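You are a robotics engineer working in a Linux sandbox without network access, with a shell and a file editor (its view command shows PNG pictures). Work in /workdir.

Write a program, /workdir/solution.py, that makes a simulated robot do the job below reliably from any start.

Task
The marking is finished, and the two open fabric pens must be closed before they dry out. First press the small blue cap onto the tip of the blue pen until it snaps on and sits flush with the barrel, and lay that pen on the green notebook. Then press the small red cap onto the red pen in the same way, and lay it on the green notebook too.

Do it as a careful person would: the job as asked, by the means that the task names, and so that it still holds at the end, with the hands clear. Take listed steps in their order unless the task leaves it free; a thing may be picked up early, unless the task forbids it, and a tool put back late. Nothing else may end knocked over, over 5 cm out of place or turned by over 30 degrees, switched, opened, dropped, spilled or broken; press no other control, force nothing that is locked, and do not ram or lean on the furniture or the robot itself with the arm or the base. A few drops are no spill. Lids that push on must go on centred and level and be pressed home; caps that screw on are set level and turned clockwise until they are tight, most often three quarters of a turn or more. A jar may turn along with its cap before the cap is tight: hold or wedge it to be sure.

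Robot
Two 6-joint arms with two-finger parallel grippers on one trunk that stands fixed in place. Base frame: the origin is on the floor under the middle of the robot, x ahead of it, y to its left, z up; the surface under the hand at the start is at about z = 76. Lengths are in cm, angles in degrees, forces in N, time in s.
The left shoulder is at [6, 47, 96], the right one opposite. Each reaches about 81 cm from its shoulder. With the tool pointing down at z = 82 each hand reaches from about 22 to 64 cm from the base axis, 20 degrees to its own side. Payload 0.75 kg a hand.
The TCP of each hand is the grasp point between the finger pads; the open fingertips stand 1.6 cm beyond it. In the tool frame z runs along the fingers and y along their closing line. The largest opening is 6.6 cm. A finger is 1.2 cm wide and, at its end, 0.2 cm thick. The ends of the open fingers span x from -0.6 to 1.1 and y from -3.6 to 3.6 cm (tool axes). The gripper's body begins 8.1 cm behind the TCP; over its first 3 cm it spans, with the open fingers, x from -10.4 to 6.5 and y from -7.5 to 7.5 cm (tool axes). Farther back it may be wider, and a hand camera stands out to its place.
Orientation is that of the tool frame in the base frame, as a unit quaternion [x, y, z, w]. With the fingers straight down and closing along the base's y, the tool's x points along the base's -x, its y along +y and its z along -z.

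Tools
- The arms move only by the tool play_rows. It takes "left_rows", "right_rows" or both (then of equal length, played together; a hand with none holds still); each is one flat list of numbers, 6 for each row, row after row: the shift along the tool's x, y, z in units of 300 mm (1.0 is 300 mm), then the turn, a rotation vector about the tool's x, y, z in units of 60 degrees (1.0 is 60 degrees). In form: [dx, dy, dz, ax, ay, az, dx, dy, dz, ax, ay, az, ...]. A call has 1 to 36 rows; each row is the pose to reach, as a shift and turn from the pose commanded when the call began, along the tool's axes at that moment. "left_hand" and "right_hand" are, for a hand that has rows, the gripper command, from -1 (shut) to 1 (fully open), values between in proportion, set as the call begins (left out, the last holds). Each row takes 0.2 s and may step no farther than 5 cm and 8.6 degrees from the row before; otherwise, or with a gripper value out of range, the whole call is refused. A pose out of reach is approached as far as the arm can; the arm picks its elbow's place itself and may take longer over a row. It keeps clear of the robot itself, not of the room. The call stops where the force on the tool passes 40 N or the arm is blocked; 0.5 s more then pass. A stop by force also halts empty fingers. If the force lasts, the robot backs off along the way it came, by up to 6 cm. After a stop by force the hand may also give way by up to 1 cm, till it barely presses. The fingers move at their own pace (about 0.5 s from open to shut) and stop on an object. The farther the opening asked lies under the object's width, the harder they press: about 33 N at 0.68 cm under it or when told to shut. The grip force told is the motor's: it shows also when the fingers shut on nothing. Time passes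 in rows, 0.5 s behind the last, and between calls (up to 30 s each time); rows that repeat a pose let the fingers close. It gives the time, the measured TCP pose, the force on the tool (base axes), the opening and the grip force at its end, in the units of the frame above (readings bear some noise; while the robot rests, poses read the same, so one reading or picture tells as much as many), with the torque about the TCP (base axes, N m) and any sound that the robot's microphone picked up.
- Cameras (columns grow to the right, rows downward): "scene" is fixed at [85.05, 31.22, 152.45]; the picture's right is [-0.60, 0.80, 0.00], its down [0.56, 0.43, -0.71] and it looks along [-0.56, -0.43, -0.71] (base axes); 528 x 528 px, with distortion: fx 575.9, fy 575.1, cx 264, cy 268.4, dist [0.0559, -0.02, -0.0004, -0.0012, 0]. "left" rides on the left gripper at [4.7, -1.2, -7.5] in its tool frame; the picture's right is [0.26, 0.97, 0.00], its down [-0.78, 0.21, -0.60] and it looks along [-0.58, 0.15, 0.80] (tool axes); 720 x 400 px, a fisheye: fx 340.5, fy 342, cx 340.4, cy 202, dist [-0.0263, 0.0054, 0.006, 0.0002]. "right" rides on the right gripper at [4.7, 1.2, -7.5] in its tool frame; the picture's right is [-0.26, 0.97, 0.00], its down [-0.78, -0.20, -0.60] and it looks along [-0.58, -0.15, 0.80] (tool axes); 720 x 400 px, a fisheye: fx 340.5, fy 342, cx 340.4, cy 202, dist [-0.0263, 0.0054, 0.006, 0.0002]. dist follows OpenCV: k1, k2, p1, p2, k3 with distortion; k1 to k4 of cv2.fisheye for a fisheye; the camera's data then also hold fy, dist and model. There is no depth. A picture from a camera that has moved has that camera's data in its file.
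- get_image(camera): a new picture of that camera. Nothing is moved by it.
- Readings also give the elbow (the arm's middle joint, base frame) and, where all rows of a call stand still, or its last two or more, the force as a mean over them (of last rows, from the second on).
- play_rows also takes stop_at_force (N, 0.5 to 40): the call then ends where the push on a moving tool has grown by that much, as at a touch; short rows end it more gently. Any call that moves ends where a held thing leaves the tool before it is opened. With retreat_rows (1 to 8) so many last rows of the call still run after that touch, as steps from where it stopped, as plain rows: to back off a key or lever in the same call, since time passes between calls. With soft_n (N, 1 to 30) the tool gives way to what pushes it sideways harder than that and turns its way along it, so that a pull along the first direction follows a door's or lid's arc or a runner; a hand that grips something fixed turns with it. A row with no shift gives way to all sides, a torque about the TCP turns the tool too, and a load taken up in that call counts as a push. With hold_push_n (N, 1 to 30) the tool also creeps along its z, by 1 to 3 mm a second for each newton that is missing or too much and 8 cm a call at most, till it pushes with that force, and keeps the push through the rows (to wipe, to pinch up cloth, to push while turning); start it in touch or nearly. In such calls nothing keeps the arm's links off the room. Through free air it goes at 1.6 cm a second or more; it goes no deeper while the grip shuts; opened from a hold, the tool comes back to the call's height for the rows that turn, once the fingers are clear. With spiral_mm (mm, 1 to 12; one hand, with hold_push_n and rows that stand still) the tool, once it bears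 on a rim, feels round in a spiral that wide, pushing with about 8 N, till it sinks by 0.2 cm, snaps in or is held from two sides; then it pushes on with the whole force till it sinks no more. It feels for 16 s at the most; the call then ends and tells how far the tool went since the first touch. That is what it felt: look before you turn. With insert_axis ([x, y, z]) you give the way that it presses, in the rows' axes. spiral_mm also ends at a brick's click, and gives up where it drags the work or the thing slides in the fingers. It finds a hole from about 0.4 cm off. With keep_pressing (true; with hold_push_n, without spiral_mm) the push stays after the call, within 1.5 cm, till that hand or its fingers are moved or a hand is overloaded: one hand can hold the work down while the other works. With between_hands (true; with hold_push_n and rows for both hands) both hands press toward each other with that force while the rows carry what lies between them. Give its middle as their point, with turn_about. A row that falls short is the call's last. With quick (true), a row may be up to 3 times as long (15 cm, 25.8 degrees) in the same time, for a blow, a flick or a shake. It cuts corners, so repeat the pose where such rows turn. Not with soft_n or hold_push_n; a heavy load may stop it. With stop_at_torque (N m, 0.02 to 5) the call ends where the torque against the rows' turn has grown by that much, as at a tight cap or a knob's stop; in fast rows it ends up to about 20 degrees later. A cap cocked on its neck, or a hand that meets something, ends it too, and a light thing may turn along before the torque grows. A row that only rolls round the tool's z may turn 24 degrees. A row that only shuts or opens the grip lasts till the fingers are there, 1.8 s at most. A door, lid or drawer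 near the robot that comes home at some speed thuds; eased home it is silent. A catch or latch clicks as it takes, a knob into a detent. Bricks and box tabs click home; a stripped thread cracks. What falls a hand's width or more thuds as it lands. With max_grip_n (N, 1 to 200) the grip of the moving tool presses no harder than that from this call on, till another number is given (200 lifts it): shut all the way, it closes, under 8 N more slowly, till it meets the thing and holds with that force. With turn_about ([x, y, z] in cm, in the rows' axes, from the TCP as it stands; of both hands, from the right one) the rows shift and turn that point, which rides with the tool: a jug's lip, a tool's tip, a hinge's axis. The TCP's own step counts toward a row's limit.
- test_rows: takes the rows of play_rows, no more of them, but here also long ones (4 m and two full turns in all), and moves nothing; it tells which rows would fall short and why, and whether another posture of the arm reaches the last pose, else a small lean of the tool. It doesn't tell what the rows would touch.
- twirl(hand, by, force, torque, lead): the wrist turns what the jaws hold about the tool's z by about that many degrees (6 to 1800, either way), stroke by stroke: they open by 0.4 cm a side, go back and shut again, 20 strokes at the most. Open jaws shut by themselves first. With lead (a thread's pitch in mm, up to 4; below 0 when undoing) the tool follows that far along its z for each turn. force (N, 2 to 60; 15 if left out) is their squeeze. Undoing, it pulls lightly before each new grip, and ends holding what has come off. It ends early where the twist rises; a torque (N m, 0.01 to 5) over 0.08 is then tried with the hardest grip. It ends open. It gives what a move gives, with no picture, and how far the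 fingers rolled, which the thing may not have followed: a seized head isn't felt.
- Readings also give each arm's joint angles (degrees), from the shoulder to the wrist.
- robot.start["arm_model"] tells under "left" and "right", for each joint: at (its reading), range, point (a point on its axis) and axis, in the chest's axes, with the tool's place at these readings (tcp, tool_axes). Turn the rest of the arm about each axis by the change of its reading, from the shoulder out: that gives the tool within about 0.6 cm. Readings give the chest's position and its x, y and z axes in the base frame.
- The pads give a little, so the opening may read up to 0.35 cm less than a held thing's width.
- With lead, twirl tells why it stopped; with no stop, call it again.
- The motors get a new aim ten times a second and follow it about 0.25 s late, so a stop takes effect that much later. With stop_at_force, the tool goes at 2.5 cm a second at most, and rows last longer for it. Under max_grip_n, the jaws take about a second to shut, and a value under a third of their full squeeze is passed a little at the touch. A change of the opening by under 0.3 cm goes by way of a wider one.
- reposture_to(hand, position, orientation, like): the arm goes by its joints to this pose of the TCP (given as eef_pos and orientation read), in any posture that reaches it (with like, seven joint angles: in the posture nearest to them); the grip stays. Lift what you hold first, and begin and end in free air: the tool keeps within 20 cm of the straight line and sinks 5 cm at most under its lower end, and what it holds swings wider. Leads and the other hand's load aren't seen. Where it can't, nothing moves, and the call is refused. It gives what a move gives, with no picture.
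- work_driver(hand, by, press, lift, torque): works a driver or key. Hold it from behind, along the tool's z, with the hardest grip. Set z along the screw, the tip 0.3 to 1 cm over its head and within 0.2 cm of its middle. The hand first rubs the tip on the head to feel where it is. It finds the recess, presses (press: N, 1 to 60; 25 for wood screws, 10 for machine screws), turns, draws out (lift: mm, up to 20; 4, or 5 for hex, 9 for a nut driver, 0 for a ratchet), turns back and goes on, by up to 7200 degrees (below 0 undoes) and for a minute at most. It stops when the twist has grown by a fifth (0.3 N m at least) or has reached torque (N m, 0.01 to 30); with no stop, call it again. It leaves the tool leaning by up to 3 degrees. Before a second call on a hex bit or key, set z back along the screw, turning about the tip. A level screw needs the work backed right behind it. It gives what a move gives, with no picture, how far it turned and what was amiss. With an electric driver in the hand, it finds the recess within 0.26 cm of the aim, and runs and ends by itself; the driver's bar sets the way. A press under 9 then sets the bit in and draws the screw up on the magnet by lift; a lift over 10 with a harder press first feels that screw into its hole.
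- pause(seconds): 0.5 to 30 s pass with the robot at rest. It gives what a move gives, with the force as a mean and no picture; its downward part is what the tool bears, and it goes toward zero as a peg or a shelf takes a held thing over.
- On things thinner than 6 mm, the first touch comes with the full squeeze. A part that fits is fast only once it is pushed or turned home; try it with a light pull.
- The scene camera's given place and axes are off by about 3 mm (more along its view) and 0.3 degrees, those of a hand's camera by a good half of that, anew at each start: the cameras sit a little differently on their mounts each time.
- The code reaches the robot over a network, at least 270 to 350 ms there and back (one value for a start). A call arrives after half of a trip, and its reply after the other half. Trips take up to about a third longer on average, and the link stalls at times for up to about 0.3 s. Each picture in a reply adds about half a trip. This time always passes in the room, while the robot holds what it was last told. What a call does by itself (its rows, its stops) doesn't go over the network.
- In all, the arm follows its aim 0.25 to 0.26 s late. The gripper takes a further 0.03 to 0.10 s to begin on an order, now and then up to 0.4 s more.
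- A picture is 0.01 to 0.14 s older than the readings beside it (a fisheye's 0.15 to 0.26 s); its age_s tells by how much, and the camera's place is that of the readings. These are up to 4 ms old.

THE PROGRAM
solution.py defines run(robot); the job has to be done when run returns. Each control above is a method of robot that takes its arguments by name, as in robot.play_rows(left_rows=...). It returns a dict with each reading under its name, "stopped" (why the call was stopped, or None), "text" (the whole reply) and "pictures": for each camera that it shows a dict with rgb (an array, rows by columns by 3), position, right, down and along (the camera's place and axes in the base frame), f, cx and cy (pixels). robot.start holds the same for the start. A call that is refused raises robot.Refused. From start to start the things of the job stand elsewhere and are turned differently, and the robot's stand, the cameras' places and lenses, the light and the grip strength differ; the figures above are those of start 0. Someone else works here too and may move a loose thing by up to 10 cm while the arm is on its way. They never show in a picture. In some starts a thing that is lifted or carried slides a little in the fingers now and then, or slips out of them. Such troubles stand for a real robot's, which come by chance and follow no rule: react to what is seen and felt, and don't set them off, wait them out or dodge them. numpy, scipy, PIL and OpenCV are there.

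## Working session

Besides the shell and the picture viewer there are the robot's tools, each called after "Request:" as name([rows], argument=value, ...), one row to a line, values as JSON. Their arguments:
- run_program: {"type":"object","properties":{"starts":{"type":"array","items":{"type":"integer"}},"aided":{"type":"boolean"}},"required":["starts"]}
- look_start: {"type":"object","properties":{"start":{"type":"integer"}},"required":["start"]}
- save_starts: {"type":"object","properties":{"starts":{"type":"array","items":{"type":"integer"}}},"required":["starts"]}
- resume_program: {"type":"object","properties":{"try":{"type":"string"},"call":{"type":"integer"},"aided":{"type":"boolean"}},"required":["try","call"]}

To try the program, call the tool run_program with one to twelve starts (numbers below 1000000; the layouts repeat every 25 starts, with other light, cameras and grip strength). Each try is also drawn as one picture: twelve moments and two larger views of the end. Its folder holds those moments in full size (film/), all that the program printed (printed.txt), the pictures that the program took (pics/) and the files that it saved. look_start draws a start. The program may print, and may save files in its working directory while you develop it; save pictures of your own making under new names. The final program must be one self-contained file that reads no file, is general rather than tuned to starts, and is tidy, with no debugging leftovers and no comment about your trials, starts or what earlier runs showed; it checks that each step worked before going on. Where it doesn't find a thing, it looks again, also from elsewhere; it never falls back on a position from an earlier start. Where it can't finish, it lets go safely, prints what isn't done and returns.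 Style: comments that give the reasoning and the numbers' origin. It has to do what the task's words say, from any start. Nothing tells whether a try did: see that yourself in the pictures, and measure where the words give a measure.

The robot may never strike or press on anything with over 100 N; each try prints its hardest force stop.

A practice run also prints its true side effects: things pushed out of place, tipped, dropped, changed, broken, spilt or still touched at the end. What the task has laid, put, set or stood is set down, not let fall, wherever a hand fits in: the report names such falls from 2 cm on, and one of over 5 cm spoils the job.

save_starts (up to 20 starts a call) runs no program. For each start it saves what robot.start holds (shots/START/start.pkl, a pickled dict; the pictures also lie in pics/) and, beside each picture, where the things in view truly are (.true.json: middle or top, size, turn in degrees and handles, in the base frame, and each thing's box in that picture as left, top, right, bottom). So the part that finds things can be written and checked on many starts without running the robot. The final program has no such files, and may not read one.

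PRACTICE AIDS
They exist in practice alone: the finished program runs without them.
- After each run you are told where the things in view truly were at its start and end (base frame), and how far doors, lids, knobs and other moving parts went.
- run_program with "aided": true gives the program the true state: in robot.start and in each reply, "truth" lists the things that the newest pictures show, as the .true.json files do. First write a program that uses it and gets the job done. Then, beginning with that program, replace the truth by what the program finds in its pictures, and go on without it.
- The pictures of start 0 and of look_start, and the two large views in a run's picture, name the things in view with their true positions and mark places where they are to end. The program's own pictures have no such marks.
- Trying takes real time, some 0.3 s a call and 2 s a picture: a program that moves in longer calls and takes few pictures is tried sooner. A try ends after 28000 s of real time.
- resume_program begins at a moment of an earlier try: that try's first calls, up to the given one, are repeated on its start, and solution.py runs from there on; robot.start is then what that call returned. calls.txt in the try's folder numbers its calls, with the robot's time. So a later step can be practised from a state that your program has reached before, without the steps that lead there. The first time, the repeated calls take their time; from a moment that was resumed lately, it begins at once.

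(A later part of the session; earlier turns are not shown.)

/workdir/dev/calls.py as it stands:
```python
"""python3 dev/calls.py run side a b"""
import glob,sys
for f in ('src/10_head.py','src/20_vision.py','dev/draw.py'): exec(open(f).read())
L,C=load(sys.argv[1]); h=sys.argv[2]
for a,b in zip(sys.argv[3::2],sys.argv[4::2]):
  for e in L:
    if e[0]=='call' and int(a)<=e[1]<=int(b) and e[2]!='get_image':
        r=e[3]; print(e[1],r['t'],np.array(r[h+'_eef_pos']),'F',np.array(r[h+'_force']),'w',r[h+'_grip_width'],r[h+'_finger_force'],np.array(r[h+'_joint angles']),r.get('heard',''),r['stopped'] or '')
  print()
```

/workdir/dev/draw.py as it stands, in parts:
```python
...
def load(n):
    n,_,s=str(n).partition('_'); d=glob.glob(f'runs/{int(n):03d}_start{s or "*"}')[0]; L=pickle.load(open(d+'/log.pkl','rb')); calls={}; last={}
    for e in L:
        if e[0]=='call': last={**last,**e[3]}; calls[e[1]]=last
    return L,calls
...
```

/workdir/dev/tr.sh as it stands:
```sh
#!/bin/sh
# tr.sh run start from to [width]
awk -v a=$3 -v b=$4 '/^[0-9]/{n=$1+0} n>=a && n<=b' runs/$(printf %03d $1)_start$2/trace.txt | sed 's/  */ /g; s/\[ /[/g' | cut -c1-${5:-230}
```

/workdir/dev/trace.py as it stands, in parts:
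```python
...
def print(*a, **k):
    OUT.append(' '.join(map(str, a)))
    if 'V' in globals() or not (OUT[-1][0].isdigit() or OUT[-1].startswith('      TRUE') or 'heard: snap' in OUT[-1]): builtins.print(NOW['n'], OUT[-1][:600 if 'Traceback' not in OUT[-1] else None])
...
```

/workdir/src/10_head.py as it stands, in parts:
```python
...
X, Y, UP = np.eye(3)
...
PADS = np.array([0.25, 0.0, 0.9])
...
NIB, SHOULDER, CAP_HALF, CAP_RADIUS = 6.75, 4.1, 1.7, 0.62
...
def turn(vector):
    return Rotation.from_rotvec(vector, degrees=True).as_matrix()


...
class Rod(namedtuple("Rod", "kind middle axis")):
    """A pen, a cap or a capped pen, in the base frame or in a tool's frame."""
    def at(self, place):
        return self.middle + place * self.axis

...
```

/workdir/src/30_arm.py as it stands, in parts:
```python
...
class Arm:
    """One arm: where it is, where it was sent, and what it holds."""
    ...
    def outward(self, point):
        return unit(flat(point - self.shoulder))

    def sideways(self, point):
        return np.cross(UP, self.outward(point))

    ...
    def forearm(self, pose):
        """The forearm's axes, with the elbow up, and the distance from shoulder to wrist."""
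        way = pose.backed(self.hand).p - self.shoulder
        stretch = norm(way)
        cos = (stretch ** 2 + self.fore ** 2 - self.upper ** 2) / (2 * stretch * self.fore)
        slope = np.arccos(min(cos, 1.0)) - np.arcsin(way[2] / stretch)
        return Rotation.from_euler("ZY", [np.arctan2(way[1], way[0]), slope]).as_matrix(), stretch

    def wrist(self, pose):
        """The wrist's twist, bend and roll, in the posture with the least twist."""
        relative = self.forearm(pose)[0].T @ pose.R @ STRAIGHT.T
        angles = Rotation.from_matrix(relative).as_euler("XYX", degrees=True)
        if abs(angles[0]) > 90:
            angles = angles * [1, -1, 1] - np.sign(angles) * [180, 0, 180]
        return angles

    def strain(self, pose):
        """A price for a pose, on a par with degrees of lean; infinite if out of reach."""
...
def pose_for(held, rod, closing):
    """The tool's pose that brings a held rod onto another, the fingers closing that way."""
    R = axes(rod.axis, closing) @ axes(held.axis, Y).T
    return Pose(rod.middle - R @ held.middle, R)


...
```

```bash
cd /workdir && ls runs/012_start10; cat runs/012_start10/printed.txt | tail -30; python3 dev/calls.py 12_10 right 109 135; grep -rn -i "hardest" runs/01[12]*/*.txt | head; python3 - <<'E'
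import pickle
L=pickle.load(open('runs/012_start10/log.pkl','rb'))
for e in L:
    if e[0]=='call' and e[1] in (87,88): print(e[3]['text']); print({k:v for k,v in e[3].items() if k not in('text','truth')})
E
```

```text
calls.txt
film
film.png
log.pkl
pics
printed.txt
solution.py
trace.txt
88    !! 88 ['stopped in row 2 (right hand): the force on the tool passed its limit at 40 N (the readings are from after the stop); the commanded pose is now the measured one']
88 Trying again: the right arm stopped: stopped in row 2 (right hand): the force on the tool passed its limit at 40 N (the readings are from after the stop); the commanded pose is now the measured one.
103    !! 103 ['stopped in row 2 (right hand): the force on the tool passed its limit at 40 N (the readings are from after the stop); the commanded pose is now the measured one']
103 Trying again: the right arm stopped: stopped in row 2 (right hand): the force on the tool passed its limit at 40 N (the readings are from after the stop); the commanded pose is now the measured one.
158 Trying again: the right hand has lost what it held.
188 Trying again: the nib has met the cap's rim.
212 Trying again: the nib has met the cap's rim.
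235 Trying again: the nib has met the cap's rim.
260 Trying again: the nib has met the cap's rim.
283 Trying again: the nib has met the cap's rim.
286    !! 286 ['heard: thud', 'stopped in row 7 (right hand): the held thing left the tool; the commanded pose is now the measured one']
286 Trying again: the right hand has lost what it held.
317 Giving up: the red cap is not where it was seen. Not done: cap the red pen; lay the red pen on the notebook; see that the blue pen still lies there.
109 172.5 [ 54.15 -22.89  85.17] F [6.9 2.2 1.7] w 0.76 25.1 [27.2 31.9  0.  86.7 -2.3 42.2  5.5]  
110 174.7 [ 54.24 -22.74  81.12] F [-0.9 -1.   5. ] w 0.76 25.2 [27.3 35.6  0.  89.2 -2.6 34.6  5.8]  
111 175.8 [ 54.26 -22.71  80.36] F [-1.8 -0.2  5.3] w 0.76 25.2 [27.3 36.5  0.  89.2 -2.7 33.7  5.8]  
112 177.2 [ 54.27 -22.74  80.04] F [-0.9 -0.4  4.8] w 0.76 25.0 [27.2 36.9  0.  89.2 -2.7 33.3  5.8]  
113 178.7 [ 54.27 -22.76  79.72] F [-2.5 -1.5  6. ] w 0.76 25.1 [27.2 37.3  0.  89.3 -2.7 32.9  5.8]  
114 180.1 [ 54.34 -22.73  79.49] F [2.8 1.9 5.2] w 0.76 25.4 [27.2 37.5  0.  89.3 -2.8 32.4  5.9]  
115 181.5 [ 54.27 -22.77  79.09] F [-1.6 -0.6  5.1] w 0.76 25.5 [27.2 38.   0.  89.4 -2.8 32.2  5.9]  
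116 183.0 [ 54.31 -22.75  78.85] F [-1.9 -0.8  5.5] w 0.76 25.2 [27.2 38.2  0.  89.4 -2.8 31.8  5.9]  
117 184.4 [ 54.39 -22.74  78.86] F [-3.5 -2.3  8.2] w 0.76 25.9 [27.2 38.3  0.  89.4 -2.9 31.4  6. ]  
118 185.8 [ 54.48 -22.69  78.84] F [-6.  -3.  11.4] w 0.76 25.0 [27.2 38.4  0.  89.4 -2.9 31.1  6. ]  
119 186.9 [ 54.48 -22.69  78.83] F [-1.   0.3  3.7] w 0.76 24.8 [27.2 38.4  0.  89.4 -2.9 31.1  6. ]  
120 187.9 [ 54.18 -22.85  78.86] F [5.6 2.4 0.1] w 0.76 24.6 [27.2 38.2  0.  89.4 -2.9 32.4  6. ]  
121 189.0 [ 54.06 -22.94  78.85] F [ 4.5  3.2 -0.3] w 0.76 25.2 [27.2 38.2  0.  89.4 -2.9 32.8  6. ]  
122 190.0 [ 53.92 -23.    78.87] F [5.7 3.  1. ] w 0.76 24.8 [27.2 38.1  0.  89.3 -2.9 33.3  6. ]  
123 191.1 [ 53.85 -23.03  78.86] F [ 5.8  2.9 -2.1] w 0.76 24.9 [27.2 38.   0.  89.3 -2.8 33.7  6. ]  
124 192.1 [ 53.73 -23.1   78.85] F [ 6.1  3.5 -2.1] w 0.76 24.8 [27.2 38.   0.  89.3 -2.8 34.2  6. ]  
125 193.2 [ 53.69 -23.12  79.1 ] F [ 6.9  3.7 -3.1] w 0.76 24.8 [27.2 37.7  0.  89.3 -2.8 34.5  6. ]  
126 194.8 [ 53.73 -23.1   79.2 ] F [ 8.8  5.9 -8.2] w 1.66 0.0 [27.2 37.6  0.  89.3 -2.8 34.5  6. ]  
127 196.4 [ 53.63 -23.17  84.93] F [-0.9  0.2 -9.1] w 2.96 0.1 [27.2 31.5  0.  87.6 -2.4 42.6  5.6]  
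128 198.3 [ 51.44 -23.82  85.59] F [-17.3  -7.4   0.5] w 6.56 0.1 [27.1 37.1  0.  74.  -0.3 68.5  3.8]  
130 204.0 [ 51.54 -23.89  85.58] F [-11.9  -4.7   0.5] w 6.56 0.2 [27.  37.2  0.  73.7 -0.2 68.7  3.7]  
131 205.0 [ 51.55 -23.89  85.58] F [-10.9  -5.1  -0.1] w 6.56 0.1 [27.  37.3  0.  73.7 -0.2 68.7  3.6]  
133 208.5 [ 51.58 -23.9   85.57] F [-9.2 -2.9  0.8] w 6.56 0.0 [27.  37.3  0.  73.6 -0.2 68.7  3.6]  
135 211.6 [ 51.59 -23.91  85.55] F [-6.8 -3.7  2.6] w 6.56 0.1 [26.9 37.4  0.  73.6 -0.2 68.7  3.6]  

runs/011_start9/printed.txt:1:87    !! 87 ['stops so far: 1, the hardest at 40 N', 'stopped in row 1 (right hand): the force on the tool passed its limit at 40 N (the readings are from after the stop); the commanded pose is now the measured one']
runs/011_start9/printed.txt:3:88    !! 88 ['stops so far: 1, the hardest at 40 N']
runs/011_start9/printed.txt:4:89    !! 89 ['stops so far: 1, the hardest at 40 N']
runs/011_start9/printed.txt:5:93    !! 93 ['stops so far: 1, the hardest at 40 N']
runs/011_start9/printed.txt:6:95    !! 95 ['stops so far: 1, the hardest at 40 N']
runs/011_start9/printed.txt:7:96    !! 96 ['stops so far: 1, the hardest at 40 N']
runs/011_start9/printed.txt:8:97    !! 97 ['stops so far: 1, the hardest at 40 N']
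runs/011_start9/printed.txt:9:98    !! 98 ['stops so far: 1, the hardest at 40 N']
runs/011_start9/printed.txt:10:99    !! 99 ['stops so far: 1, the hardest at 40 N']
runs/011_start9/printed.txt:11:100    !! 100 ['stops so far: 1, the hardest at 40 N']
t: 144.3
left_eef_pos: [29.88, 30.05, 98.33]
left_orientation: [0.304, 0.953, -0.004, 0.009]
left_force: [-3.1, 1.4, 0.0]
left_moment: [-0.16, -0.05, 0.01]
left_grip_width: 3.0
left_finger_force: 0.1
left_joint angles: [35.3, -11.1, 0.0, 117.1, 0.1, 72.9, -0.1]
left_elbow: [6.1, 46.92, 126.6]
right_eef_pos: [54.54, -22.46, 78.86]
right_orientation: [-0.197, 0.964, 0.034, 0.175]
right_force: [-0.9, -0.5, 5.9]
right_moment: [-0.11, 0.38, 0.02]
right_grip_width: 0.77
right_finger_force: 25.1
right_joint angles: [27.4, 38.8, 0.0, 88.2, -3.1, 32.6, 6.7]
right_elbow: [26.8, -36.2, 115.61]
right joints allow a turn about the tool's z of: [170.0, -180.0]
chest position: [0.01, 0.01, 96.01]
chest axes: [[1.0, 0.0, 0.0], [0.0, 1.0, 0.0], [0.0, 0.0, 1.0]]
{'stopped': None, 't': 144.3, 'left_eef_pos': [29.88, 30.05, 98.33], 'left_orientation': [0.304, 0.953, -0.004, 0.009], 'left_force': [-3.1, 1.4, 0.0], 'left_moment': [-0.16, -0.05, 0.01], 'left_grip_width': 3.0, 'left_finger_force': 0.1, 'left_joint angles': [35.3, -11.1, 0.0, 117.1, 0.1, 72.9, -0.1], 'left_elbow': [6.1, 46.92, 126.6], 'right_eef_pos': [54.54, -22.46, 78.86], 'right_orientation': [-0.197, 0.964, 0.034, 0.175], 'right_force': [-0.9, -0.5, 5.9], 'right_moment': [-0.11, 0.38, 0.02], 'right_grip_width': 0.77, 'right_finger_force': 25.1, 'right_joint angles': [27.4, 38.8, 0.0, 88.2, -3.1, 32.6, 6.7], 'right_elbow': [26.8, -36.2, 115.61], "right joints allow a turn about the tool's z of": [170.0, -180.0], 'chest position': [0.01, 0.01, 96.01], 'chest axes': [[1.0, 0.0, 0.0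], [0.0, 1.0, 0.0], [0.0, 0.0, 1.0]], 'pictures': {}}
t: 145.4
left_eef_pos: [29.88, 30.05, 98.33]
left_orientation: [0.304, 0.953, -0.004, 0.009]
left_force: [0.7, 0.4, 2.2]
left_moment: [0.13, 0.35, 0.0]
left_grip_width: 3.0
left_finger_force: 0.1
left_joint angles: [35.3, -11.1, 0.0, 117.1, 0.1, 72.9, -0.2]
left_elbow: [6.1, 46.92, 126.6]
right_eef_pos: [54.52, -22.4, 78.85]
right_orientation: [-0.198, 0.963, 0.036, 0.176]
right_force: [-1.7, -0.5, -0.5]
right_moment: [0.11, -0.36, 0.02]
right_grip_width: 0.77
right_finger_force: 25.4
right_joint angles: [27.4, 38.8, 0.0, 88.3, -2.8, 32.4, 6.2]
right_elbow: [26.8, -36.2, 115.61]
right joints allow a turn about the tool's z of: [170.0, -180.0]
chest position: [0.01, 0.01, 96.01]
chest axes: [[1.0, 0.0, 0.0], [0.0, 1.0, 0.0], [0.0, 0.0, 1.0]]
stops so far: 1, the hardest at 40 N
stopped in row 2 (right hand): the force on the tool passed its limit at 40 N (the readings are from after the stop); the commanded pose is now the measured one
{'stopped': 'stopped in row 2 (right hand): the force on the tool passed its limit at 40 N (the readings are from after the stop); the commanded pose is now the measured one', 't': 145.4, 'left_eef_pos': [29.88, 30.05, 98.33], 'left_orientation': [0.304, 0.953, -0.004, 0.009], 'left_force': [0.7, 0.4, 2.2], 'left_moment': [0.13, 0.35, 0.0], 'left_grip_width': 3.0, 'left_finger_force': 0.1, 'left_joint angles': [35.3, -11.1, 0.0, 117.1, 0.1, 72.9, -0.2], 'left_elbow': [6.1, 46.92, 126.6], 'right_eef_pos': [54.52, -22.4, 78.85], 'right_orientation': [-0.198, 0.963, 0.036, 0.176], 'right_force': [-1.7, -0.5, -0.5], 'right_moment': [0.11, -0.36, 0.02], 'right_grip_width': 0.77, 'right_finger_force': 25.4, 'right_joint angles': [27.4, 38.8, 0.0, 88.3, -2.8, 32.4, 6.2], 'right_elbow': [26.8, -36.2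, 115.61], "right joints allow a turn about the tool's z of": [170.0, -180.0], 'chest position': [0.01, 0.01, 96.01], 'chest axes': [[1.0, 0.0, 0.0], [0.0, 1.0, 0.0], [0.0, 0.0, 1.0]], 'stops so far': '1, the hardest at 40 N', 'stopped in row 2 (right hand)': 'the force on the tool passed its limit at 40 N (the readings are from after the stop); the commanded pose is now the measured one', 'pictures': {}}
```

```bash
cd /workdir && cat dev/st0.py | head -20; cat > /tmp/cap.py <<'E'
import glob,pickle
for f in sorted(glob.glob('src/*.py')): exec(open(f).read())
class R: pass
r=R(); r.start=pickle.load(open('runs/012_start12/log.pkl','rb'))[0][3]
rd=dict(r.start); L,Rr=[Arm(r,rd,s) for s in('left','right')]
print(L.hand,L.upper,L.fore)
rng=np.random.default_rng(0)
capheld=Rod('cap',PADS+[0,0,.7],-UP)
for C in [(36,13,91),(35,16,90),(35,16,89),(34,17,89),(34,18,89),(33,19,89),(35,18,89),(36,18,89),(36,20,89)]:
    c=np.array(C)*Rr.mirror; bad=0;bh=0; S=[];H=[];B=[]
    for i in range(1500):
        off=rng.normal(size=3)*[2.2,1.2,.7]; ax=turn(rng.normal(size=3)*5)@UP
        lean=rng.choice([0,0,0,10,20,30,40])
        ch=Rod('cap',PADS+[0,0,.7],turn(lean*Y)@-UP)
        pen=Rod('pen',c+off,ax); cap=Rod('cap',pen.at(NIB+6+CAP_HALF)+1.5*Rr.outward(c),ax)
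        P=pose_for(ch,cap,Rr.sideways(c)); s=Rr.strain(P); bad+=not np.isfinite(s); S.append(Rr.forearm(P)[1]); B.append(Rr.wrist(P)[1])
        a=turn(rng.uniform(-11,11)*Y)@-X; P=pose_for(Rod('pen',PADS-1.9*a,a),Rod('pen',c,UP),L.sideways(c)); bh+=not np.isfinite(L.strain(P)); H.append([L.forearm(P)[1],L.wrist(P)[1]])
    print(C,bad/15,bh/15,np.percentile(S,[50,99]).round(1),np.percentile(B,[50,99]).round(0),np.percentile(H,[1,99],axis=0).round(0).T.tolist(),np.degrees(np.arccos(L.outward(c)@Rr.outward(c))).round())
print(r.start['arm_model']['right']['range'])
E
python3 /tmp/cap.py; dev/tr.sh 12 12 30 60 250 | head -40
```

```text
START0={'arm_model': {'left': {'at': [51.17, 13.18, 0.0, 71.97, 0.04, 95.59, 51.07], 'range': [[-175.0, 175.0], [-104.0, 70.0], [0.0, 0.0], [2.0, 178.0], [-175.0, 175.0], [-105.0, 126.0], [-175.0, 175.0]], 'point': [[6.0, 47.0, -4.8], [6.0, 47.0, 0.0], [6.0, 47.0, 0.0], [13.92, 37.15, 27.85], [26.42, 21.63, 29.54], [32.67, 13.86, 30.39], [32.58, 13.97, 19.91]], 'axis': [[0.0, 0.0, -1.0], [0.7791, 0.627, 0.0], [0.0, 0.0, 0.0], [0.7791, 0.627, 0.0], [-0.6247, 0.7763, -0.0845], [0.7791, 0.6269, -0.0007], [0.0087, -0.0096, 0.9999]], 'slides': [False, False, False, False, False, False, False], 'tcp': [32.5, 14.06, 10.41], 'tool_axes': [[-1.0, 0.0011, 0.0079], [0.0012, 1.0, 0.0096], [-0.0079, 0.0096, -0.9999]]}, 'right': {'at': [37.12, 13.7, 0.0, 86.78, -0.01, 80.24, 36.92], 'range': [[-175.0, 175.0], [-104.0, 70.0], [0.0, 0.0], [2.0, 178.0], [-175.0, 175.0], [-105.0, 126.0], [-175.0, 175.0]], 'point': [[6.0, -47.0, -4.81], [6.0, -47.0, 0.0], [6.0, -47.0, 0.0], [16.28, -39.22, 27.74], [31.96, -27.35, 24.1], [39.8, -21.42, 22.28], [39.7, -21.5, 11.8]], 'axis': [[0.0, 0.0, 1.0], [-0.6035, 0.7974, 0.0], [0.0, 0.0, 0.0], [-0.6035, 0.7974, 0.0], [0.7841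, 0.5934, -0.182], [-0.6035, 0.7974, -0.0002], [-0.01, -0.0078, -0.9999]], 'slides': [False, False, False, False, False, False, False], 'tcp': [39.61, -21.58, 2.3], 'tool_axes': [[-1.0, -0.0026, 0.0092], [-0.0027, 1.0, -0.0078], [-0.0092, -0.0078, -0.9999]]}}, 'chest position': [-0.01, -0.01, 96.0]}
19.971812636813915 30.59017162423251 30.002033264430597
(36, 13, 91) 14.066666666666666 0.0 [52.3 62.8] [ 85. 129.] [[46.0, 47.0], [-59.0, -28.0]] 112.0
(35, 16, 90) 3.1333333333333333 0.0 [49.7 59.1] [ 82. 117.] [[49.0, 49.0], [-56.0, -26.0]] 112.0
(35, 16, 89) 2.3333333333333335 0.0 [48.9 58.6] [ 78. 114.] [[49.0, 50.0], [-56.0, -27.0]] 112.0
(34, 17, 89) 0.8 0.0 [48.1 57.6] [ 80. 112.] [[49.0, 50.0], [-55.0, -26.0]] 113.0
(34, 18, 89) 0.26666666666666666 0.0 [47.3 56.8] [ 78. 108.] [[50.0, 51.0], [-54.0, -25.0]] 113.0
(33, 19, 89) 0.26666666666666666 0.0 [46.7 55.6] [ 79. 107.] [[51.0, 52.0], [-53.0, -23.0]] 114.0
(35, 18, 89) 0.6 0.0 [47.2 57.1] [ 76. 108.] [[50.0, 51.0], [-53.0, -24.0]] 111.0
(36, 18, 89) 1.7333333333333334 0.0 [48.  58.7] [ 77. 114.] [[51.0, 52.0], [-52.0, -23.0]] 109.0
(36, 20, 89) 0.5333333333333333 0.0 [47.3 56.8] [ 78. 109.] [[53.0, 54.0], [-48.0, -20.0]] 108.0
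[[-175.0, 175.0], [-104.0, 70.0], [0.0, 0.0], [2.0, 178.0], [-175.0, 175.0], [-105.0, 126.0], [-175.0, 175.0]]
30 53s held_match view30 pen[2.11 0. 0.5 ][-1. 0. 0.] -> [pen[2.3 0.06 0.65][-1. 0. 0.01] a1.00 f0.63 c95.0, False] gain 1.9
 TRUE [('blue fa', [39.0, -11.7, 91.4], -109.0, 4)]
31 53s held_match view31 cap[0.33 0. 1.31][-0.01 0. -1. ] -> [cap[0.33 -0.09 1.26][-0.02 0. -1. ] a0.93 f0.92 c25.5, False] gain 0.1
32 57s settle right P[37.54 -11.52 104.07]z[0.01 0.02 -1. ]x[-0.66 -0.75 -0.02] -> None at [37.26 -11.62 103.79] lead [0.03 -0.1 -0.21]
 TRUE [('blue fa', [39.0, -11.8, 91.4], -109.0, 4), ('pen cap', [36.9, -11.3, 102.4], -89.0, 1)]
 TRUE [('pen cap', [37.0, -11.3, 102.4], -89.0, 1)]
34 57s paired_match 1.40 -> [3.33 0.99 -0.41 0.05 0.06 0. ] a0.00 f0.00 a0.99 f0.79 OFF [-2.64 -0.34 0.13] gap 3.45 ang [-4.17 -7.46 0.23]
 !! 35 ['right hand out of reach, approached as far as the arm can: row 5 (row 5: the arm is stretched; short by 0.4 cm and 1.0 degrees)']
35 61s settle right P[41.11 -9.82 103.14]z[-0.06 -0.12 -0.99]x[-0.69 -0.71 0.13] RAISED Setback('the right arm stopped: out of reach')
Trying again: the right arm stopped: out of reach.
 TRUE [('blue fa', [39.0, -11.9, 91.4], -109.0, 4), ('pen cap', [29.6, -29.6, 95.9], -102.0, 1)]
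38 65s held_match view38 pen[2.11 0. 0.5 ][-1. 0. 0.] -> [pen[2.29 0.03 0.65][-1. 0. 0.] a1.00 f0.64 c88.6, False] gain 1.8
 TRUE [('blue fa', [38.8, -11.8, 91.3], -109.0, 4), ('pen cap', [35.7, -12.6, 104.6], -89.0, 1)]
42 76s held_match view42 pen[2.11 0. 0.5 ][-1. 0. 0.] -> [pen[2.3 -0.03 0.67][-1. 0. 0.01] a1.00 f0.62 c96.1, False] gain 1.8
43 76s held_match view43 cap[0.33 0. 1.31][-0.01 0. -1. ] -> [cap[0.38 -0.05 1.28][-0.04 0. -1. ] a0.93 f0.91 c27.4, False] gain 1.8
44 80s settle right P[37.28 -11.51 103.99]z[0.01 0.02 -1. ]x[-0.66 -0.75 -0.02] -> None at [37.24 -11.65 103.54] lead [0.08 0.04 0.25]
 TRUE [('blue fa', [38.8, -11.9, 91.3], -109.0, 4), ('pen cap', [36.9, -11.3, 102.1], -89.0, 1)]
46 80s paired_match 1.40 -> [3.31 0.94 -0.65 0.05 0.06 0. ] a0.00 f0.00 a0.99 f0.77 OFF [-2.4 -0.35 0.11] gap 3.52 ang [-2.88 -7.27 0.27]
 !! 47 ['right hand out of reach, approached as far as the arm can: row 7 (row 7: joint 5 at its end (1 is at the shoulder); short by 0.4 cm and 0.0 degrees)']
47 84s settle right P[40.78 -9.86 102.86]z[-0.04 -0.11 -0.99]x[-0.69 -0.71 0.11] RAISED Setback('the right arm stopped: out of reach')
Trying again: the right arm stopped: out of reach.
 TRUE [('blue fa', [38.8, -12.0, 91.4], -109.0, 4), ('pen cap', [29.5, -29.8, 96.1], -102.0, 2)]
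50 88s held_match view50 pen[2.11 0. 0.5 ][-1. 0. 0.] -> [pen[2.3 0.03 0.66][-1. 0. 0.] a1.00 f0.64 c89.6, False] gain 1.8
 TRUE [('blue fa', [39.0, -11.5, 91.4], -109.0, 4), ('pen cap', [35.8, -12.3, 104.1], -89.0, 1)]
54 100s held_match view54 pen[2.11 0. 0.5 ][-1. 0. 0.] -> [pen[2.3 0.04 0.65][-1. 0. 0.] a1.00 f0.64 c93.2, False] gain 1.9
 TRUE [('blue fa', [39.0, -11.5, 91.5], -109.0, 4)]
55 100s held_match view55 cap[0.33 0. 1.31][-0.01 0. -1. ] -> [cap[0.35 -0.08 1.25][-0.03 0. -1. ] a0.93 f0.92 c33.6, False] gain 0.6
56 104s settle right P[37.48 -11.29 104.14]z[0.01 0.02 -1. ]x[-0.66 -0.75 -0.02] -> None at [37.57 -11.29 103.65] lead [-0.02 0.04 0.74]
 TRUE [('blue fa', [38.9, -11.6, 91.5], -109.0, 4), ('pen cap', [37.2, -11.0, 102.2], -89.0, 1)]
58 104s paired_match 1.40 -> [3.41 0.98 -0.6 0.05 0.06 0. ] a0.00 f0.00 a0.99 f0.80 OFF [-2.34 -0.36 0.11] gap 3.50 ang [-2.27 -6.66 0.32]
 !! 59 ['right hand out of reach, approached as far as the arm can: row 5 (row 5: the arm is stretched; short by 0.4 cm and 2.0 degrees)']
59 108s settle right P[41.01 -9.53 102.97]z[-0.05 -0.12 -0.99]x[-0.69 -0.71 0.12] RAISED Setback('the right arm stopped: out of reach')
Trying again: the right arm stopped: out of reach.
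 TRUE [('blue fa', [38.9, -11.7, 91.5], -109.0, 4), ('pen cap', [29.7, -29.7, 95.9], -102.0, 2)]
```

View /workdir/runs/012_start10/film.png

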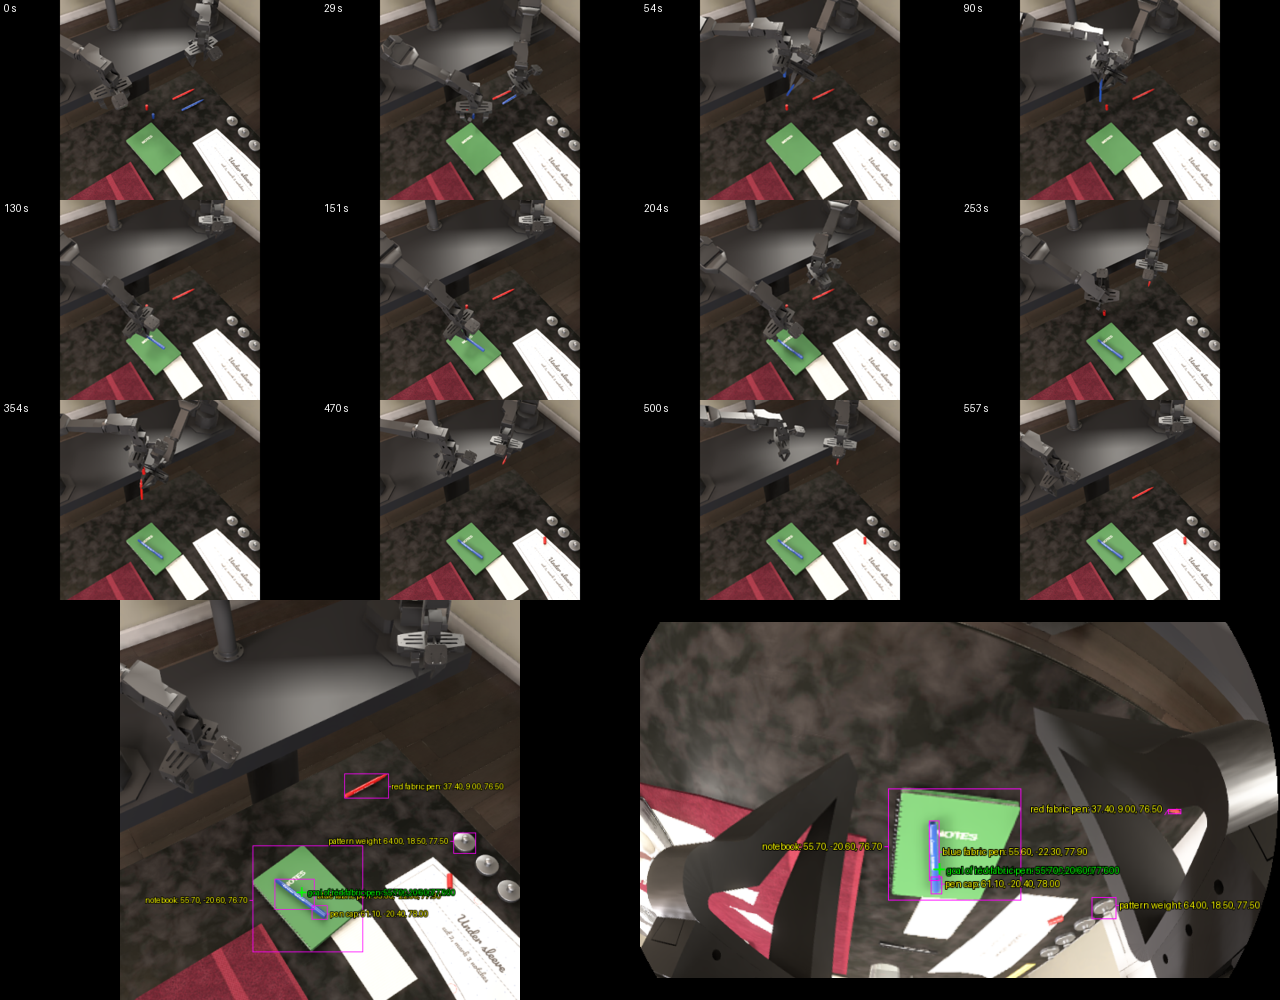

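```bash
cd /workdir && dev/tr.sh 12 10 156 190 260; cat dev/full.py dev/fits.py
```

```text
159 253s resting_rods view159 red cap [42.59 -11.41 76.53] 65 -> [cap[38.9 -14.19 77.7 ][0. 0.02 1. ], cap[35.9 14.83 77.65][0.02 -0.01 1. ]] 
160 253s held_match view160 pen[2.11 0. 0.7 ][-1. 0. 0.02] -> [pen[2.16 0.05 0.72][-1. 0. 0.02] a1.00 f0.98 c32.2, False] gain 0.1
 TRUE [('red fab', [35.2, 14.8, 83.0], 33.0, 88)]
162 259s resting_rods view162 red cap [38.9 -14.19 77.7 ] 14 -> [cap[37.86 -15.59 78.1 ][0. 0.03 1. ]] 
163 262s settle right P[38.04 -15.4 82.2 ]z[0. 0. -1.]x[-0.71 -0.7 0. ] -> None at [38.01 -15.44 82.25] lead [-0.1 -0.07 -0.84]
 TRUE [('red fab', [35.2, 14.8, 83.0], 32.0, 88)]
164 262s sight right cap[37.86 -15.59 78.1 ][0. 0.03 1. ] 0.60 0.30 -> [cap[37.82 -15.63 78.22][-0.01 0.04 1. ], True] a0.98 f0.98
165 265s settle right P[37.99 -15.43 79.82]z[0. 0. -1.]x[-0.71 -0.7 0. ] -> None at [37.95 -15.47 79.7 ] lead [-0.06 -0.03 -0.71]
166 267s grip right cap[37.82 -15.63 78.22][-0.01 0.04 1. ] -> None held cap[0.16 0. 1.34][-0.03 0. -1. ] w1.0
 TRUE [('red fab', [35.1, -13.5, 92.0], -65.0, 4), ('pen cap', [36.4, -12.1, 102.9], 108.0, 180)]
170 275s held_match view170 pen[2.11 0. 0.7 ][-1. 0. 0.02] -> [pen[2.3 0.03 0.81][-1. 0. 0.03] a1.00 f0.91 c71.7, False] gain 1.1
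 TRUE [('red fab', [35.1, -13.6, 92.0], -65.0, 4)]
171 275s held_match view171 cap[0.16 0. 1.34][-0.03 0. -1. ] -> [cap[0.11 0.04 1.32][-0.02 0. -1. ] a1.00 f0.78 c28.9, False] gain 0.2
172 279s settle right P[36.93 -11.6 104.44]z[0.03 0.03 -1. ]x[-0.66 -0.75 -0.04] -> None at [36.64 -11.67 104.16] lead [0.23 0.04 -0.44]
 TRUE [('pen cap', [37.0, -10.7, 102.4], 109.0, 177)]
174 279s paired_match 1.40 -> [-1.23 -1.1 -0.49 -0.09 0.04 -0. ] a0.97 f0.41 a0.90 f0.97 OFF [1.83 2.08 0.14] gap 3.25 ang [11.21 6.34 -0.48]
176 287s settle right P[34.42 -14.13 101.99]z[0.24 0.13 -0.96]x[-0.63 -0.73 -0.26] -> None at [34.42 -14.18 101.94] lead [0.21 0.04 -0.62]
 TRUE [('red fab', [35.1, -13.7, 92.1], -65.0, 4), ('pen cap', [35.1, -13.0, 100.5], 109.0, 164)]
 TRUE [('pen cap', [35.1, -13.0, 100.4], 109.0, 164)]
178 287s paired_match 0.40 -> [-1.52 -1.33 0.3 -0.07 0.04 -0. ] a1.00 f0.86 a1.00 f0.84 OFF [0.69 0.46 0.04] gap 0.20 ang [-8.71 -11.78 -2.06]
179 292s settle right P[34.12 -13.91 102.99]z[0.1 -0.07 -0.99]x[-0.67 -0.74 -0.01] -> None at [34.1 -13.89 103.12] lead [0.22 0.02 -0.75]
 TRUE [('red fab', [35.1, -13.7, 92.0], -65.0, 5), ('pen cap', [34.5, -13.1, 101.2], 108.0, 173)]
181 292s paired_match 0.40 -> [-1.64 -1.36 0.61 -0.03 0.06 -0. ] a1.00 f0.89 a0.99 f0.81 OFF [0.04 -0.06 0.01] gap 1.19 ang [-1.92 -0.01 -0.15]
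186 299s press left right [-0.06 0.09 0.99] 1.19 RAISED Setback("the nib has met the cap's rim")
Trying again: the nib has met the cap's rim.
 TRUE [('red fab', [35.0, -13.7, 90.9], -65.0, 3), ('pen cap', [30.5, -29.3, 96.0], 96.0, 180)]
189 303s held_match view189 pen[2.11 0. 0.7 ][-1. 0. 0.02] -> [pen[2.3 0.03 0.8 ][-1. 0. 0.03] a1.00 f0.91 c67.8, False] gain 1.2
 TRUE [('red fab', [35.2, -13.5, 91.9], -65.0, 4), ('pen cap', [36.1, -12.2, 104.4], 109.0, 178)]
"""python3 dev/full.py run:call,call ...: overlay the logged fits on whole pictures"""
import glob,sys
for f in ('src/10_head.py','src/20_vision.py','dev/draw.py'): exec(open(f).read())
ims=[]
for a in sys.argv[1:]:
    run,want=a.split(':'); L,C=load(run)
    for n in map(int,want.split(',')):
        F=[e for e in L if e[0]=='fit' and e[1]==n]; v=viewof(C[n]); col=[e for e in L if e[0]=='fit' and e[1]<=n+1][-1][3]
        im=draw(v,col,[Rod(*e[2]) for e in F],(110,0,610,400),1); cv2.putText(im,f'{run}:{n}',(4,20),0,.7,(255,0,255),2); ims.append(im)
mont(ims,min(3,len(ims)),'/tmp/m.png')
"""python3 dev/fits.py run:call,call ...: overlay the logged fits"""
import glob,sys
for f in ('src/10_head.py','src/20_vision.py','dev/draw.py'): exec(open(f).read())
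ims=[]; N=sum(a.count(',')+1 for a in sys.argv[1:])
for a in sys.argv[1:]:
    run,want=a.split(':'); L,C=load(run); want=list(map(int,want.split(','))); F={}
    for e in L:
        if e[0]=='fit' and e[1] in want: F.setdefault(e[1],(e[3],[]))[1].append(Rod(*e[2]))
    ims+=[strip(viewof(C[n]),c,r,f'{run}:{n}',2 if N<6 else 1.5 if N<8 else 1.2) for n,(c,r) in F.items()]
mont(ims,min(9,len(ims)),'/tmp/m.png')
```

```bash
cd /workdir && python3 dev/calls.py 12_10 right 278 288 | cut -c1-200; dev/tr.sh 12 10 262 320 220 | grep -v paired | head -40; dev/tr.sh 12 11 130 175 220 | head -50
```

```text
278 455.8 [ 34.15 -13.95 102.  ] F [3.3 6.6 9.2] w 0.93 24.8 [52.5 15.3  0.  77.7 -6.5 87.9  4.4]  
279 456.9 [ 34.24 -13.98 101.61] F [ 3.   6.5 10.4] w 0.93 25.0 [52.4 15.3  0.  78.4 -6.5 86.9  4.4]  
280 457.9 [ 34.24 -14.   101.15] F [ 3.2  8.  12.6] w 0.93 25.7 [52.4 15.3  0.  79.3 -6.5 85.9  4.4]  
281 458.9 [ 34.3  -13.97 100.79] F [ 3.5  7.6 14.3] w 0.93 24.9 [52.4 15.3  0.  80.  -6.5 85.   4.5]  
282 460.4 [ 34.24 -14.23 105.68] F [-10.  -11.4  -7.1] w 0.93 25.5 [52.2 15.4  0.  70.5 -6.5 95.3  3.6]  
283 462.6 [ 30.05 -29.93  97.96] F [9.7 9.3 3.2] w 0.93 24.5 [ 35.7  -9.4   0.  116.1  -0.4  74.    0. ]  
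285 467.9 [ 29.96 -30.01  97.95] F [6.4 7.3 0.8] w 0.93 24.8 [ 35.6  -9.5   0.  116.3  -0.4  73.9   0. ]  
286 470.0 [ 34.41 -17.79 103.38] F [11.9 14.3  4.5] w 0.0 19.6 [46.  10.2  0.  82.  -0.5 89.  -0.1] thud stopped in row 7 (right hand): the held thing left the tool; the commanded pose is now the meas
288 472.7 [ 30.02 -30.06  98.25] F [10.2  8.7  2.6] w 0.0 20.0 [ 34.9 -10.4   0.  116.6   0.5  73.4  -0.8]  

265 436s held_match view265 pen[2.11 0. 0.7 ][-1. 0. 0.02] -> [pen[2.27 -0.01 0.81][-1. 0.01 0.03] a1.00 f0.91 c65.2, False] gain 0.7
266 436s held_match view266 cap[0.16 0. 1.34][-0.03 0. -1. ] -> [cap[0.09 0.08 1.31][-0.02 0. -1. ] a1.00 f0.73 c26.0, False] gain 0.2
267 440s settle right P[36.98 -11.63 104.37]z[0.04 0.03 -1. ]x[-0.66 -0.75 -0.05] -> None at [36.96 -11.72 104.87] lead [0.29 -0.05 -0.48]
 TRUE [('pen cap', [37.4, -10.7, 103.1], 108.0, 176)]
 TRUE [('pen cap', [37.4, -10.7, 103.0], 108.0, 176)]
270 445s settle right P[34.52 -14.25 101.93]z[0.23 0.15 -0.96]x[-0.63 -0.73 -0.27] -> None at [34.6 -14.26 101.98] lead [0.22 -0.04 -0.54]
 TRUE [('pen cap', [35.3, -13.0, 100.5], 108.0, 163)]
274 452s settle right P[34.15 -13.99 102.96]z[0.07 -0.08 -0.99]x[-0.67 -0.74 0.02] -> None at [34.11 -13.91 102.99] lead [0.33 -0.07 -0.79]
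 TRUE [('pen cap', [34.6, -13.1, 101.1], 107.0, 175)]
 TRUE [('pen cap', [34.6, -13.1, 101.0], 107.0, 175)]
281 459s press left right [-0.06 0.08 1. ] 1.12 RAISED Setback("the nib has met the cap's rim")
Trying again: the nib has met the cap's rim.
 TRUE [('red fab', [35.0, -13.6, 90.7], -65.0, 3), ('pen cap', [30.5, -29.2, 96.0], 94.0, 179)]
284 463s held_match view284 pen[2.11 0. 0.7 ][-1. 0. 0.02] -> [pen[2.25 0.03 0.79][-1. 0. 0.03] a1.00 f0.92 c68.0, False] gain 0.8
 !! 286 ['heard: thud', 'stopped in row 7 (right hand): the held thing left the tool; the commanded pose is now the measured one']
Trying again: the right hand has lost what it held.
 TRUE [('red fab', [28.1, 16.5, 90.3], -39.0, 83), ('pen cap', [70.1, 8.8, 76.8], 50.0, 90)]
287 470s resting_rods view287 red cap [42.59 -11.41 76.53] 65 -> [cap[70.76 9.4 76.51][0.76 -0.65 0.02], cap[19.96 23.28 76.54][0.58 -0.81 -0.05]] 
 TRUE [('red fab', [28.5, 30.9, 96.9], -23.0, 83)]
290 475s resting_rods view290 red cap [42.59 -11.41 76.53] 65 -> [cap[70.8 9.39 76.52][0.77 -0.64 0.01]] 
 TRUE [('red fab', [28.4, 30.9, 96.9], -22.0, 83)]
292 477s overlook right [27.86 -20.94 96.01] -> view292 
292 477s resting_rods view292 red cap [42.59 -11.41 76.53] 65 -> [cap[65.24 7.79 76.6 ][-0.99 0.1 0.09]] 
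 TRUE [('red fab', [28.4, 31.0, 96.9], -22.0, 83)]
294 480s overlook right [36.22 -10.99 96.01] -> view294 
294 480s resting_rods view294 red cap [42.59 -11.41 76.53] 65 -> [cap[67.18 8.55 76.34][-0.82 0.58 0.03]] 
296 482s overlook right [45.86 0.5 96.01] -> view296 
296 482s resting_rods view296 red cap [42.59 -11.41 76.53] 65 -> [cap[68.25 8.36 76.32][-0.85 0.52 0.03]] 
 TRUE [('red fab', [25.9, 23.1, 91.3], -38.0, 83)]
298 484s overlook left [27.86 20.96 96.01] -> view298 
298 484s resting_rods view298 red cap [42.59 -11.41 76.53] 65 -> [] 
 TRUE [('red fab', [34.2, 12.9, 91.6], -35.0, 83)]
301 489s overlook left [36.22 11.01 96.01] -> view301 
301 489s resting_rods view301 red cap [42.59 -11.41 76.53] 65 -> [] 
 TRUE [('red fab', [39.5, 6.3, 91.2], -46.0, 68)]
304 492s overlook left [45.86 -0.48 96.01] -> view304 
304 492s resting_rods view304 red cap [42.59 -11.41 76.53] 65 -> [cap[68.85 9.18 76.32][-0.81 0.58 0.05]] 
 TRUE [('red fab', [39.6, 6.2, 91.2], -46.0, 68)]
306 495s overlook right [14.81 -14.15 96.01] -> view306 
306 495s resting_rods view306 red cap [42.59 -11.41 76.53] 65 -> [] 
132 218s settle right P[35.83 -0.57 79.4 ]z[0.05 0.07 -1. ]x[-0.54 -0.84 -0.09] -> None at [35.78 -0.6 79.46] lead [-0. -0.25 -0.69]
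133 220s grip right cap[35.76 -0.69 77.79][-0.03 -0.03 1. ] -> None held cap[0.18 0. 1.54][-0.05 0. -1. ] w1.17
Trying again: the right hand has lost what it held.
 TRUE [('red fab', [34.0, 24.8, 83.6], -132.0, 92), ('pen cap', [37.1, -2.1, 76.6], -52.0, 90)]
138 228s resting_rods view138 red cap [42.67 -2.09 77.63] 65 -> [cap[37.56 -1.94 76.6 ][0.82 0.58 0. ], cap[31.24 32.33 76.46][0.81 -0.59 -0.06]] 
139 228s held_match view139 pen[2.13 0. 0.47][-1. 0. 0.03] -> [pen[2.05 -0.21 0.53][-1. -0. 0.02] a0.99 f0.96 c51.1, False] gain 0.3
141 232s resting_rods view141 red cap [37.56 -1.94 76.6 ] 14 -> [cap[36.55 -1.67 78.1 ][0.04 0.04 1. ]] 
143 235s resting_rods view143 red cap [36.55 -1.67 78.1 ] 14 -> [cap[37.23 -0.88 76.88][-0.82 -0.57 0. ]] 
 TRUE [('red fab', [30.9, 28.5, 84.8], -131.0, 93)]
147 243s resting_rods view147 red cap [37.23 -0.88 76.88] 14 -> [cap[36.81 -0.25 76.84][0.82 0.58 0. ]] 
 TRUE [('red fab', [30.9, 28.5, 84.9], -131.0, 92)]
150 251s resting_rods view150 red cap [36.81 -0.25 76.84] 14 -> [cap[37.27 -1.13 76.91][-0.83 -0.56 0. ]] 
Trying again: the red cap is not where it was seen.
151 251s held_match view151 pen[2.13 0. 0.47][-1. 0. 0.03] -> [pen[2.08 -0.17 0.54][-1. -0. 0.02] a0.99 f0.95 c63.7, False] gain 0.2
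154 260s resting_rods view154 red cap [37.27 -1.13 76.91] 14 -> [cap[36.83 -0.29 76.86][0.82 0.58 0. ]] 
 TRUE [('red fab', [30.9, 28.5, 85.0], -130.0, 92)]
157 268s resting_rods view157 red cap [36.83 -0.29 76.86] 14 -> [cap[37.23 -1.11 76.92][-0.83 -0.56 -0. ]] 
160 276s resting_rods view160 red cap [37.23 -1.11 76.92] 14 -> [cap[36.82 -0.3 76.86][0.82 0.57 0. ]] 
 TRUE [('red fab', [30.9, 28.5, 85.1], -130.0, 92)]
163 284s resting_rods view163 red cap [36.82 -0.3 76.86] 14 -> [cap[37.22 -1.15 76.91][-0.83 -0.56 -0. ]] 
Trying again: the red cap is not where it was seen.
164 284s held_match view164 pen[2.13 0. 0.47][-1. 0. 0.03] -> [pen[2.09 -0.17 0.54][-1. -0. 0.02] a0.99 f0.95 c55.8, False] gain 0.2
 TRUE [('red fab', [31.0, 28.5, 85.1], -130.0, 92)]
167 293s resting_rods view167 red cap [37.22 -1.15 76.91] 14 -> [cap[36.84 -0.3 76.88][0.82 0.58 0. ]] 
 TRUE [('red fab', [31.0, 28.5, 85.2], -130.0, 92)]
170 301s resting_rods view170 red cap [36.84 -0.3 76.88] 14 -> [cap[37.21 -1.14 76.92][-0.83 -0.56 -0. ]] 
173 309s resting_rods view173 red cap [37.21 -1.14 76.92] 14 -> [cap[36.82 -0.27 76.84][0.82 0.58 0. ]] 
 TRUE [('red fab', [31.0, 28.5, 85.2], -129.0, 92)]
```

```bash
cd /workdir && dev/tr.sh 12 14 130 170 200 | grep -v "red fab" | head -20; python3 dev/fits.py 12_11:141,143,147,150 12_10:162,164
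```

```text
130 198s resting_rods view130 red cap [37.04 -8.13 77.66] 65 -> [cap[37.59 -13.06 76.57][-0.6 0.8 0.01], cap[28.53 4.47 76.55][0. 1. 0.], cap[28.97 15.81 76.59][0.1 1. -0. ]] 
131 198s held_match view131 pen[1.97 0. 0.35][-1. 0. 0.01] -> [pen[2.05 -0. 0.44][-1. 0. 0.] a1.00 f0.93 c33.8, False] gain 0.6
133 203s resting_rods view133 red cap [37.59 -13.06 76.57] 14 -> [cap[37.85 -12.58 76.66][0.68 -0.73 0.01]] 
137 216s resting_rods view137 red cap [37.85 -12.58 76.66] 14 -> [cap[37.63 -11.26 78.33][0.05 -0.05 1. ]] 
139 220s resting_rods view139 red cap [37.63 -11.26 78.33] 14 -> [cap[38.16 -12.2 76.93][-0.69 0.73 0. ]] 
141 225s resting_rods view141 red cap [38.16 -12.2 76.93] 14 -> [cap[38.63 -13.43 77.9 ][-0.05 0. 1. ]] 
Trying again: the red cap is not where it was seen.
142 225s held_match view142 pen[1.97 0. 0.35][-1. 0. 0.01] -> [pen[1.97 -0.15 0.46][-1. 0. -0.] a0.99 f0.94 c39.4, False] gain 0.2
144 230s resting_rods view144 red cap [38.63 -13.43 77.9 ] 14 -> [cap[38.02 -12.32 76.81][0.68 -0.73 0. ]] 
146 235s resting_rods view146 red cap [38.02 -12.32 76.81] 14 -> [cap[37.65 -11.25 78.28][0.06 -0.03 1. ]] 
148 240s resting_rods view148 red cap [37.65 -11.25 78.28] 14 -> [cap[38.14 -12.22 76.92][-0.68 0.73 0. ]] 
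150 244s resting_rods view150 red cap [38.14 -12.22 76.92] 14 -> [cap[38.58 -13.4 77.83][-0.04 -0.01 1. ]] 
Trying again: the red cap is not where it was seen.
151 244s held_match view151 pen[1.97 0. 0.35][-1. 0. 0.01] -> [pen[1.97 -0.17 0.47][-1. 0. -0.] a1.00 f0.94 c38.5, False] gain 0.3
153 250s resting_rods view153 red cap [38.58 -13.4 77.83] 14 -> [cap[38.01 -12.3 76.78][-0.69 0.73 -0. ]] 
155 254s resting_rods view155 red cap [38.01 -12.3 76.78] 14 -> [cap[38.61 -13.44 77.95][-0.06 0.01 1. ]] 
157 259s resting_rods view157 red cap [38.61 -13.44 77.95] 14 -> [cap[38.03 -12.33 76.78][0.69 -0.72 0. ]] 
159 264s resting_rods view159 red cap [38.03 -12.33 76.78] 14 -> [cap[37.64 -11.25 78.31][0.05 -0.04 1. ]] 
Trying again: the red cap is not where it was seen.
160 264s held_match view160 pen[1.97 0. 0.35][-1. 0. 0.01] -> [pen[1.96 -0.15 0.46][-1. 0. 0.] a1.00 f0.94 c39.3, False] gain 0.2
```

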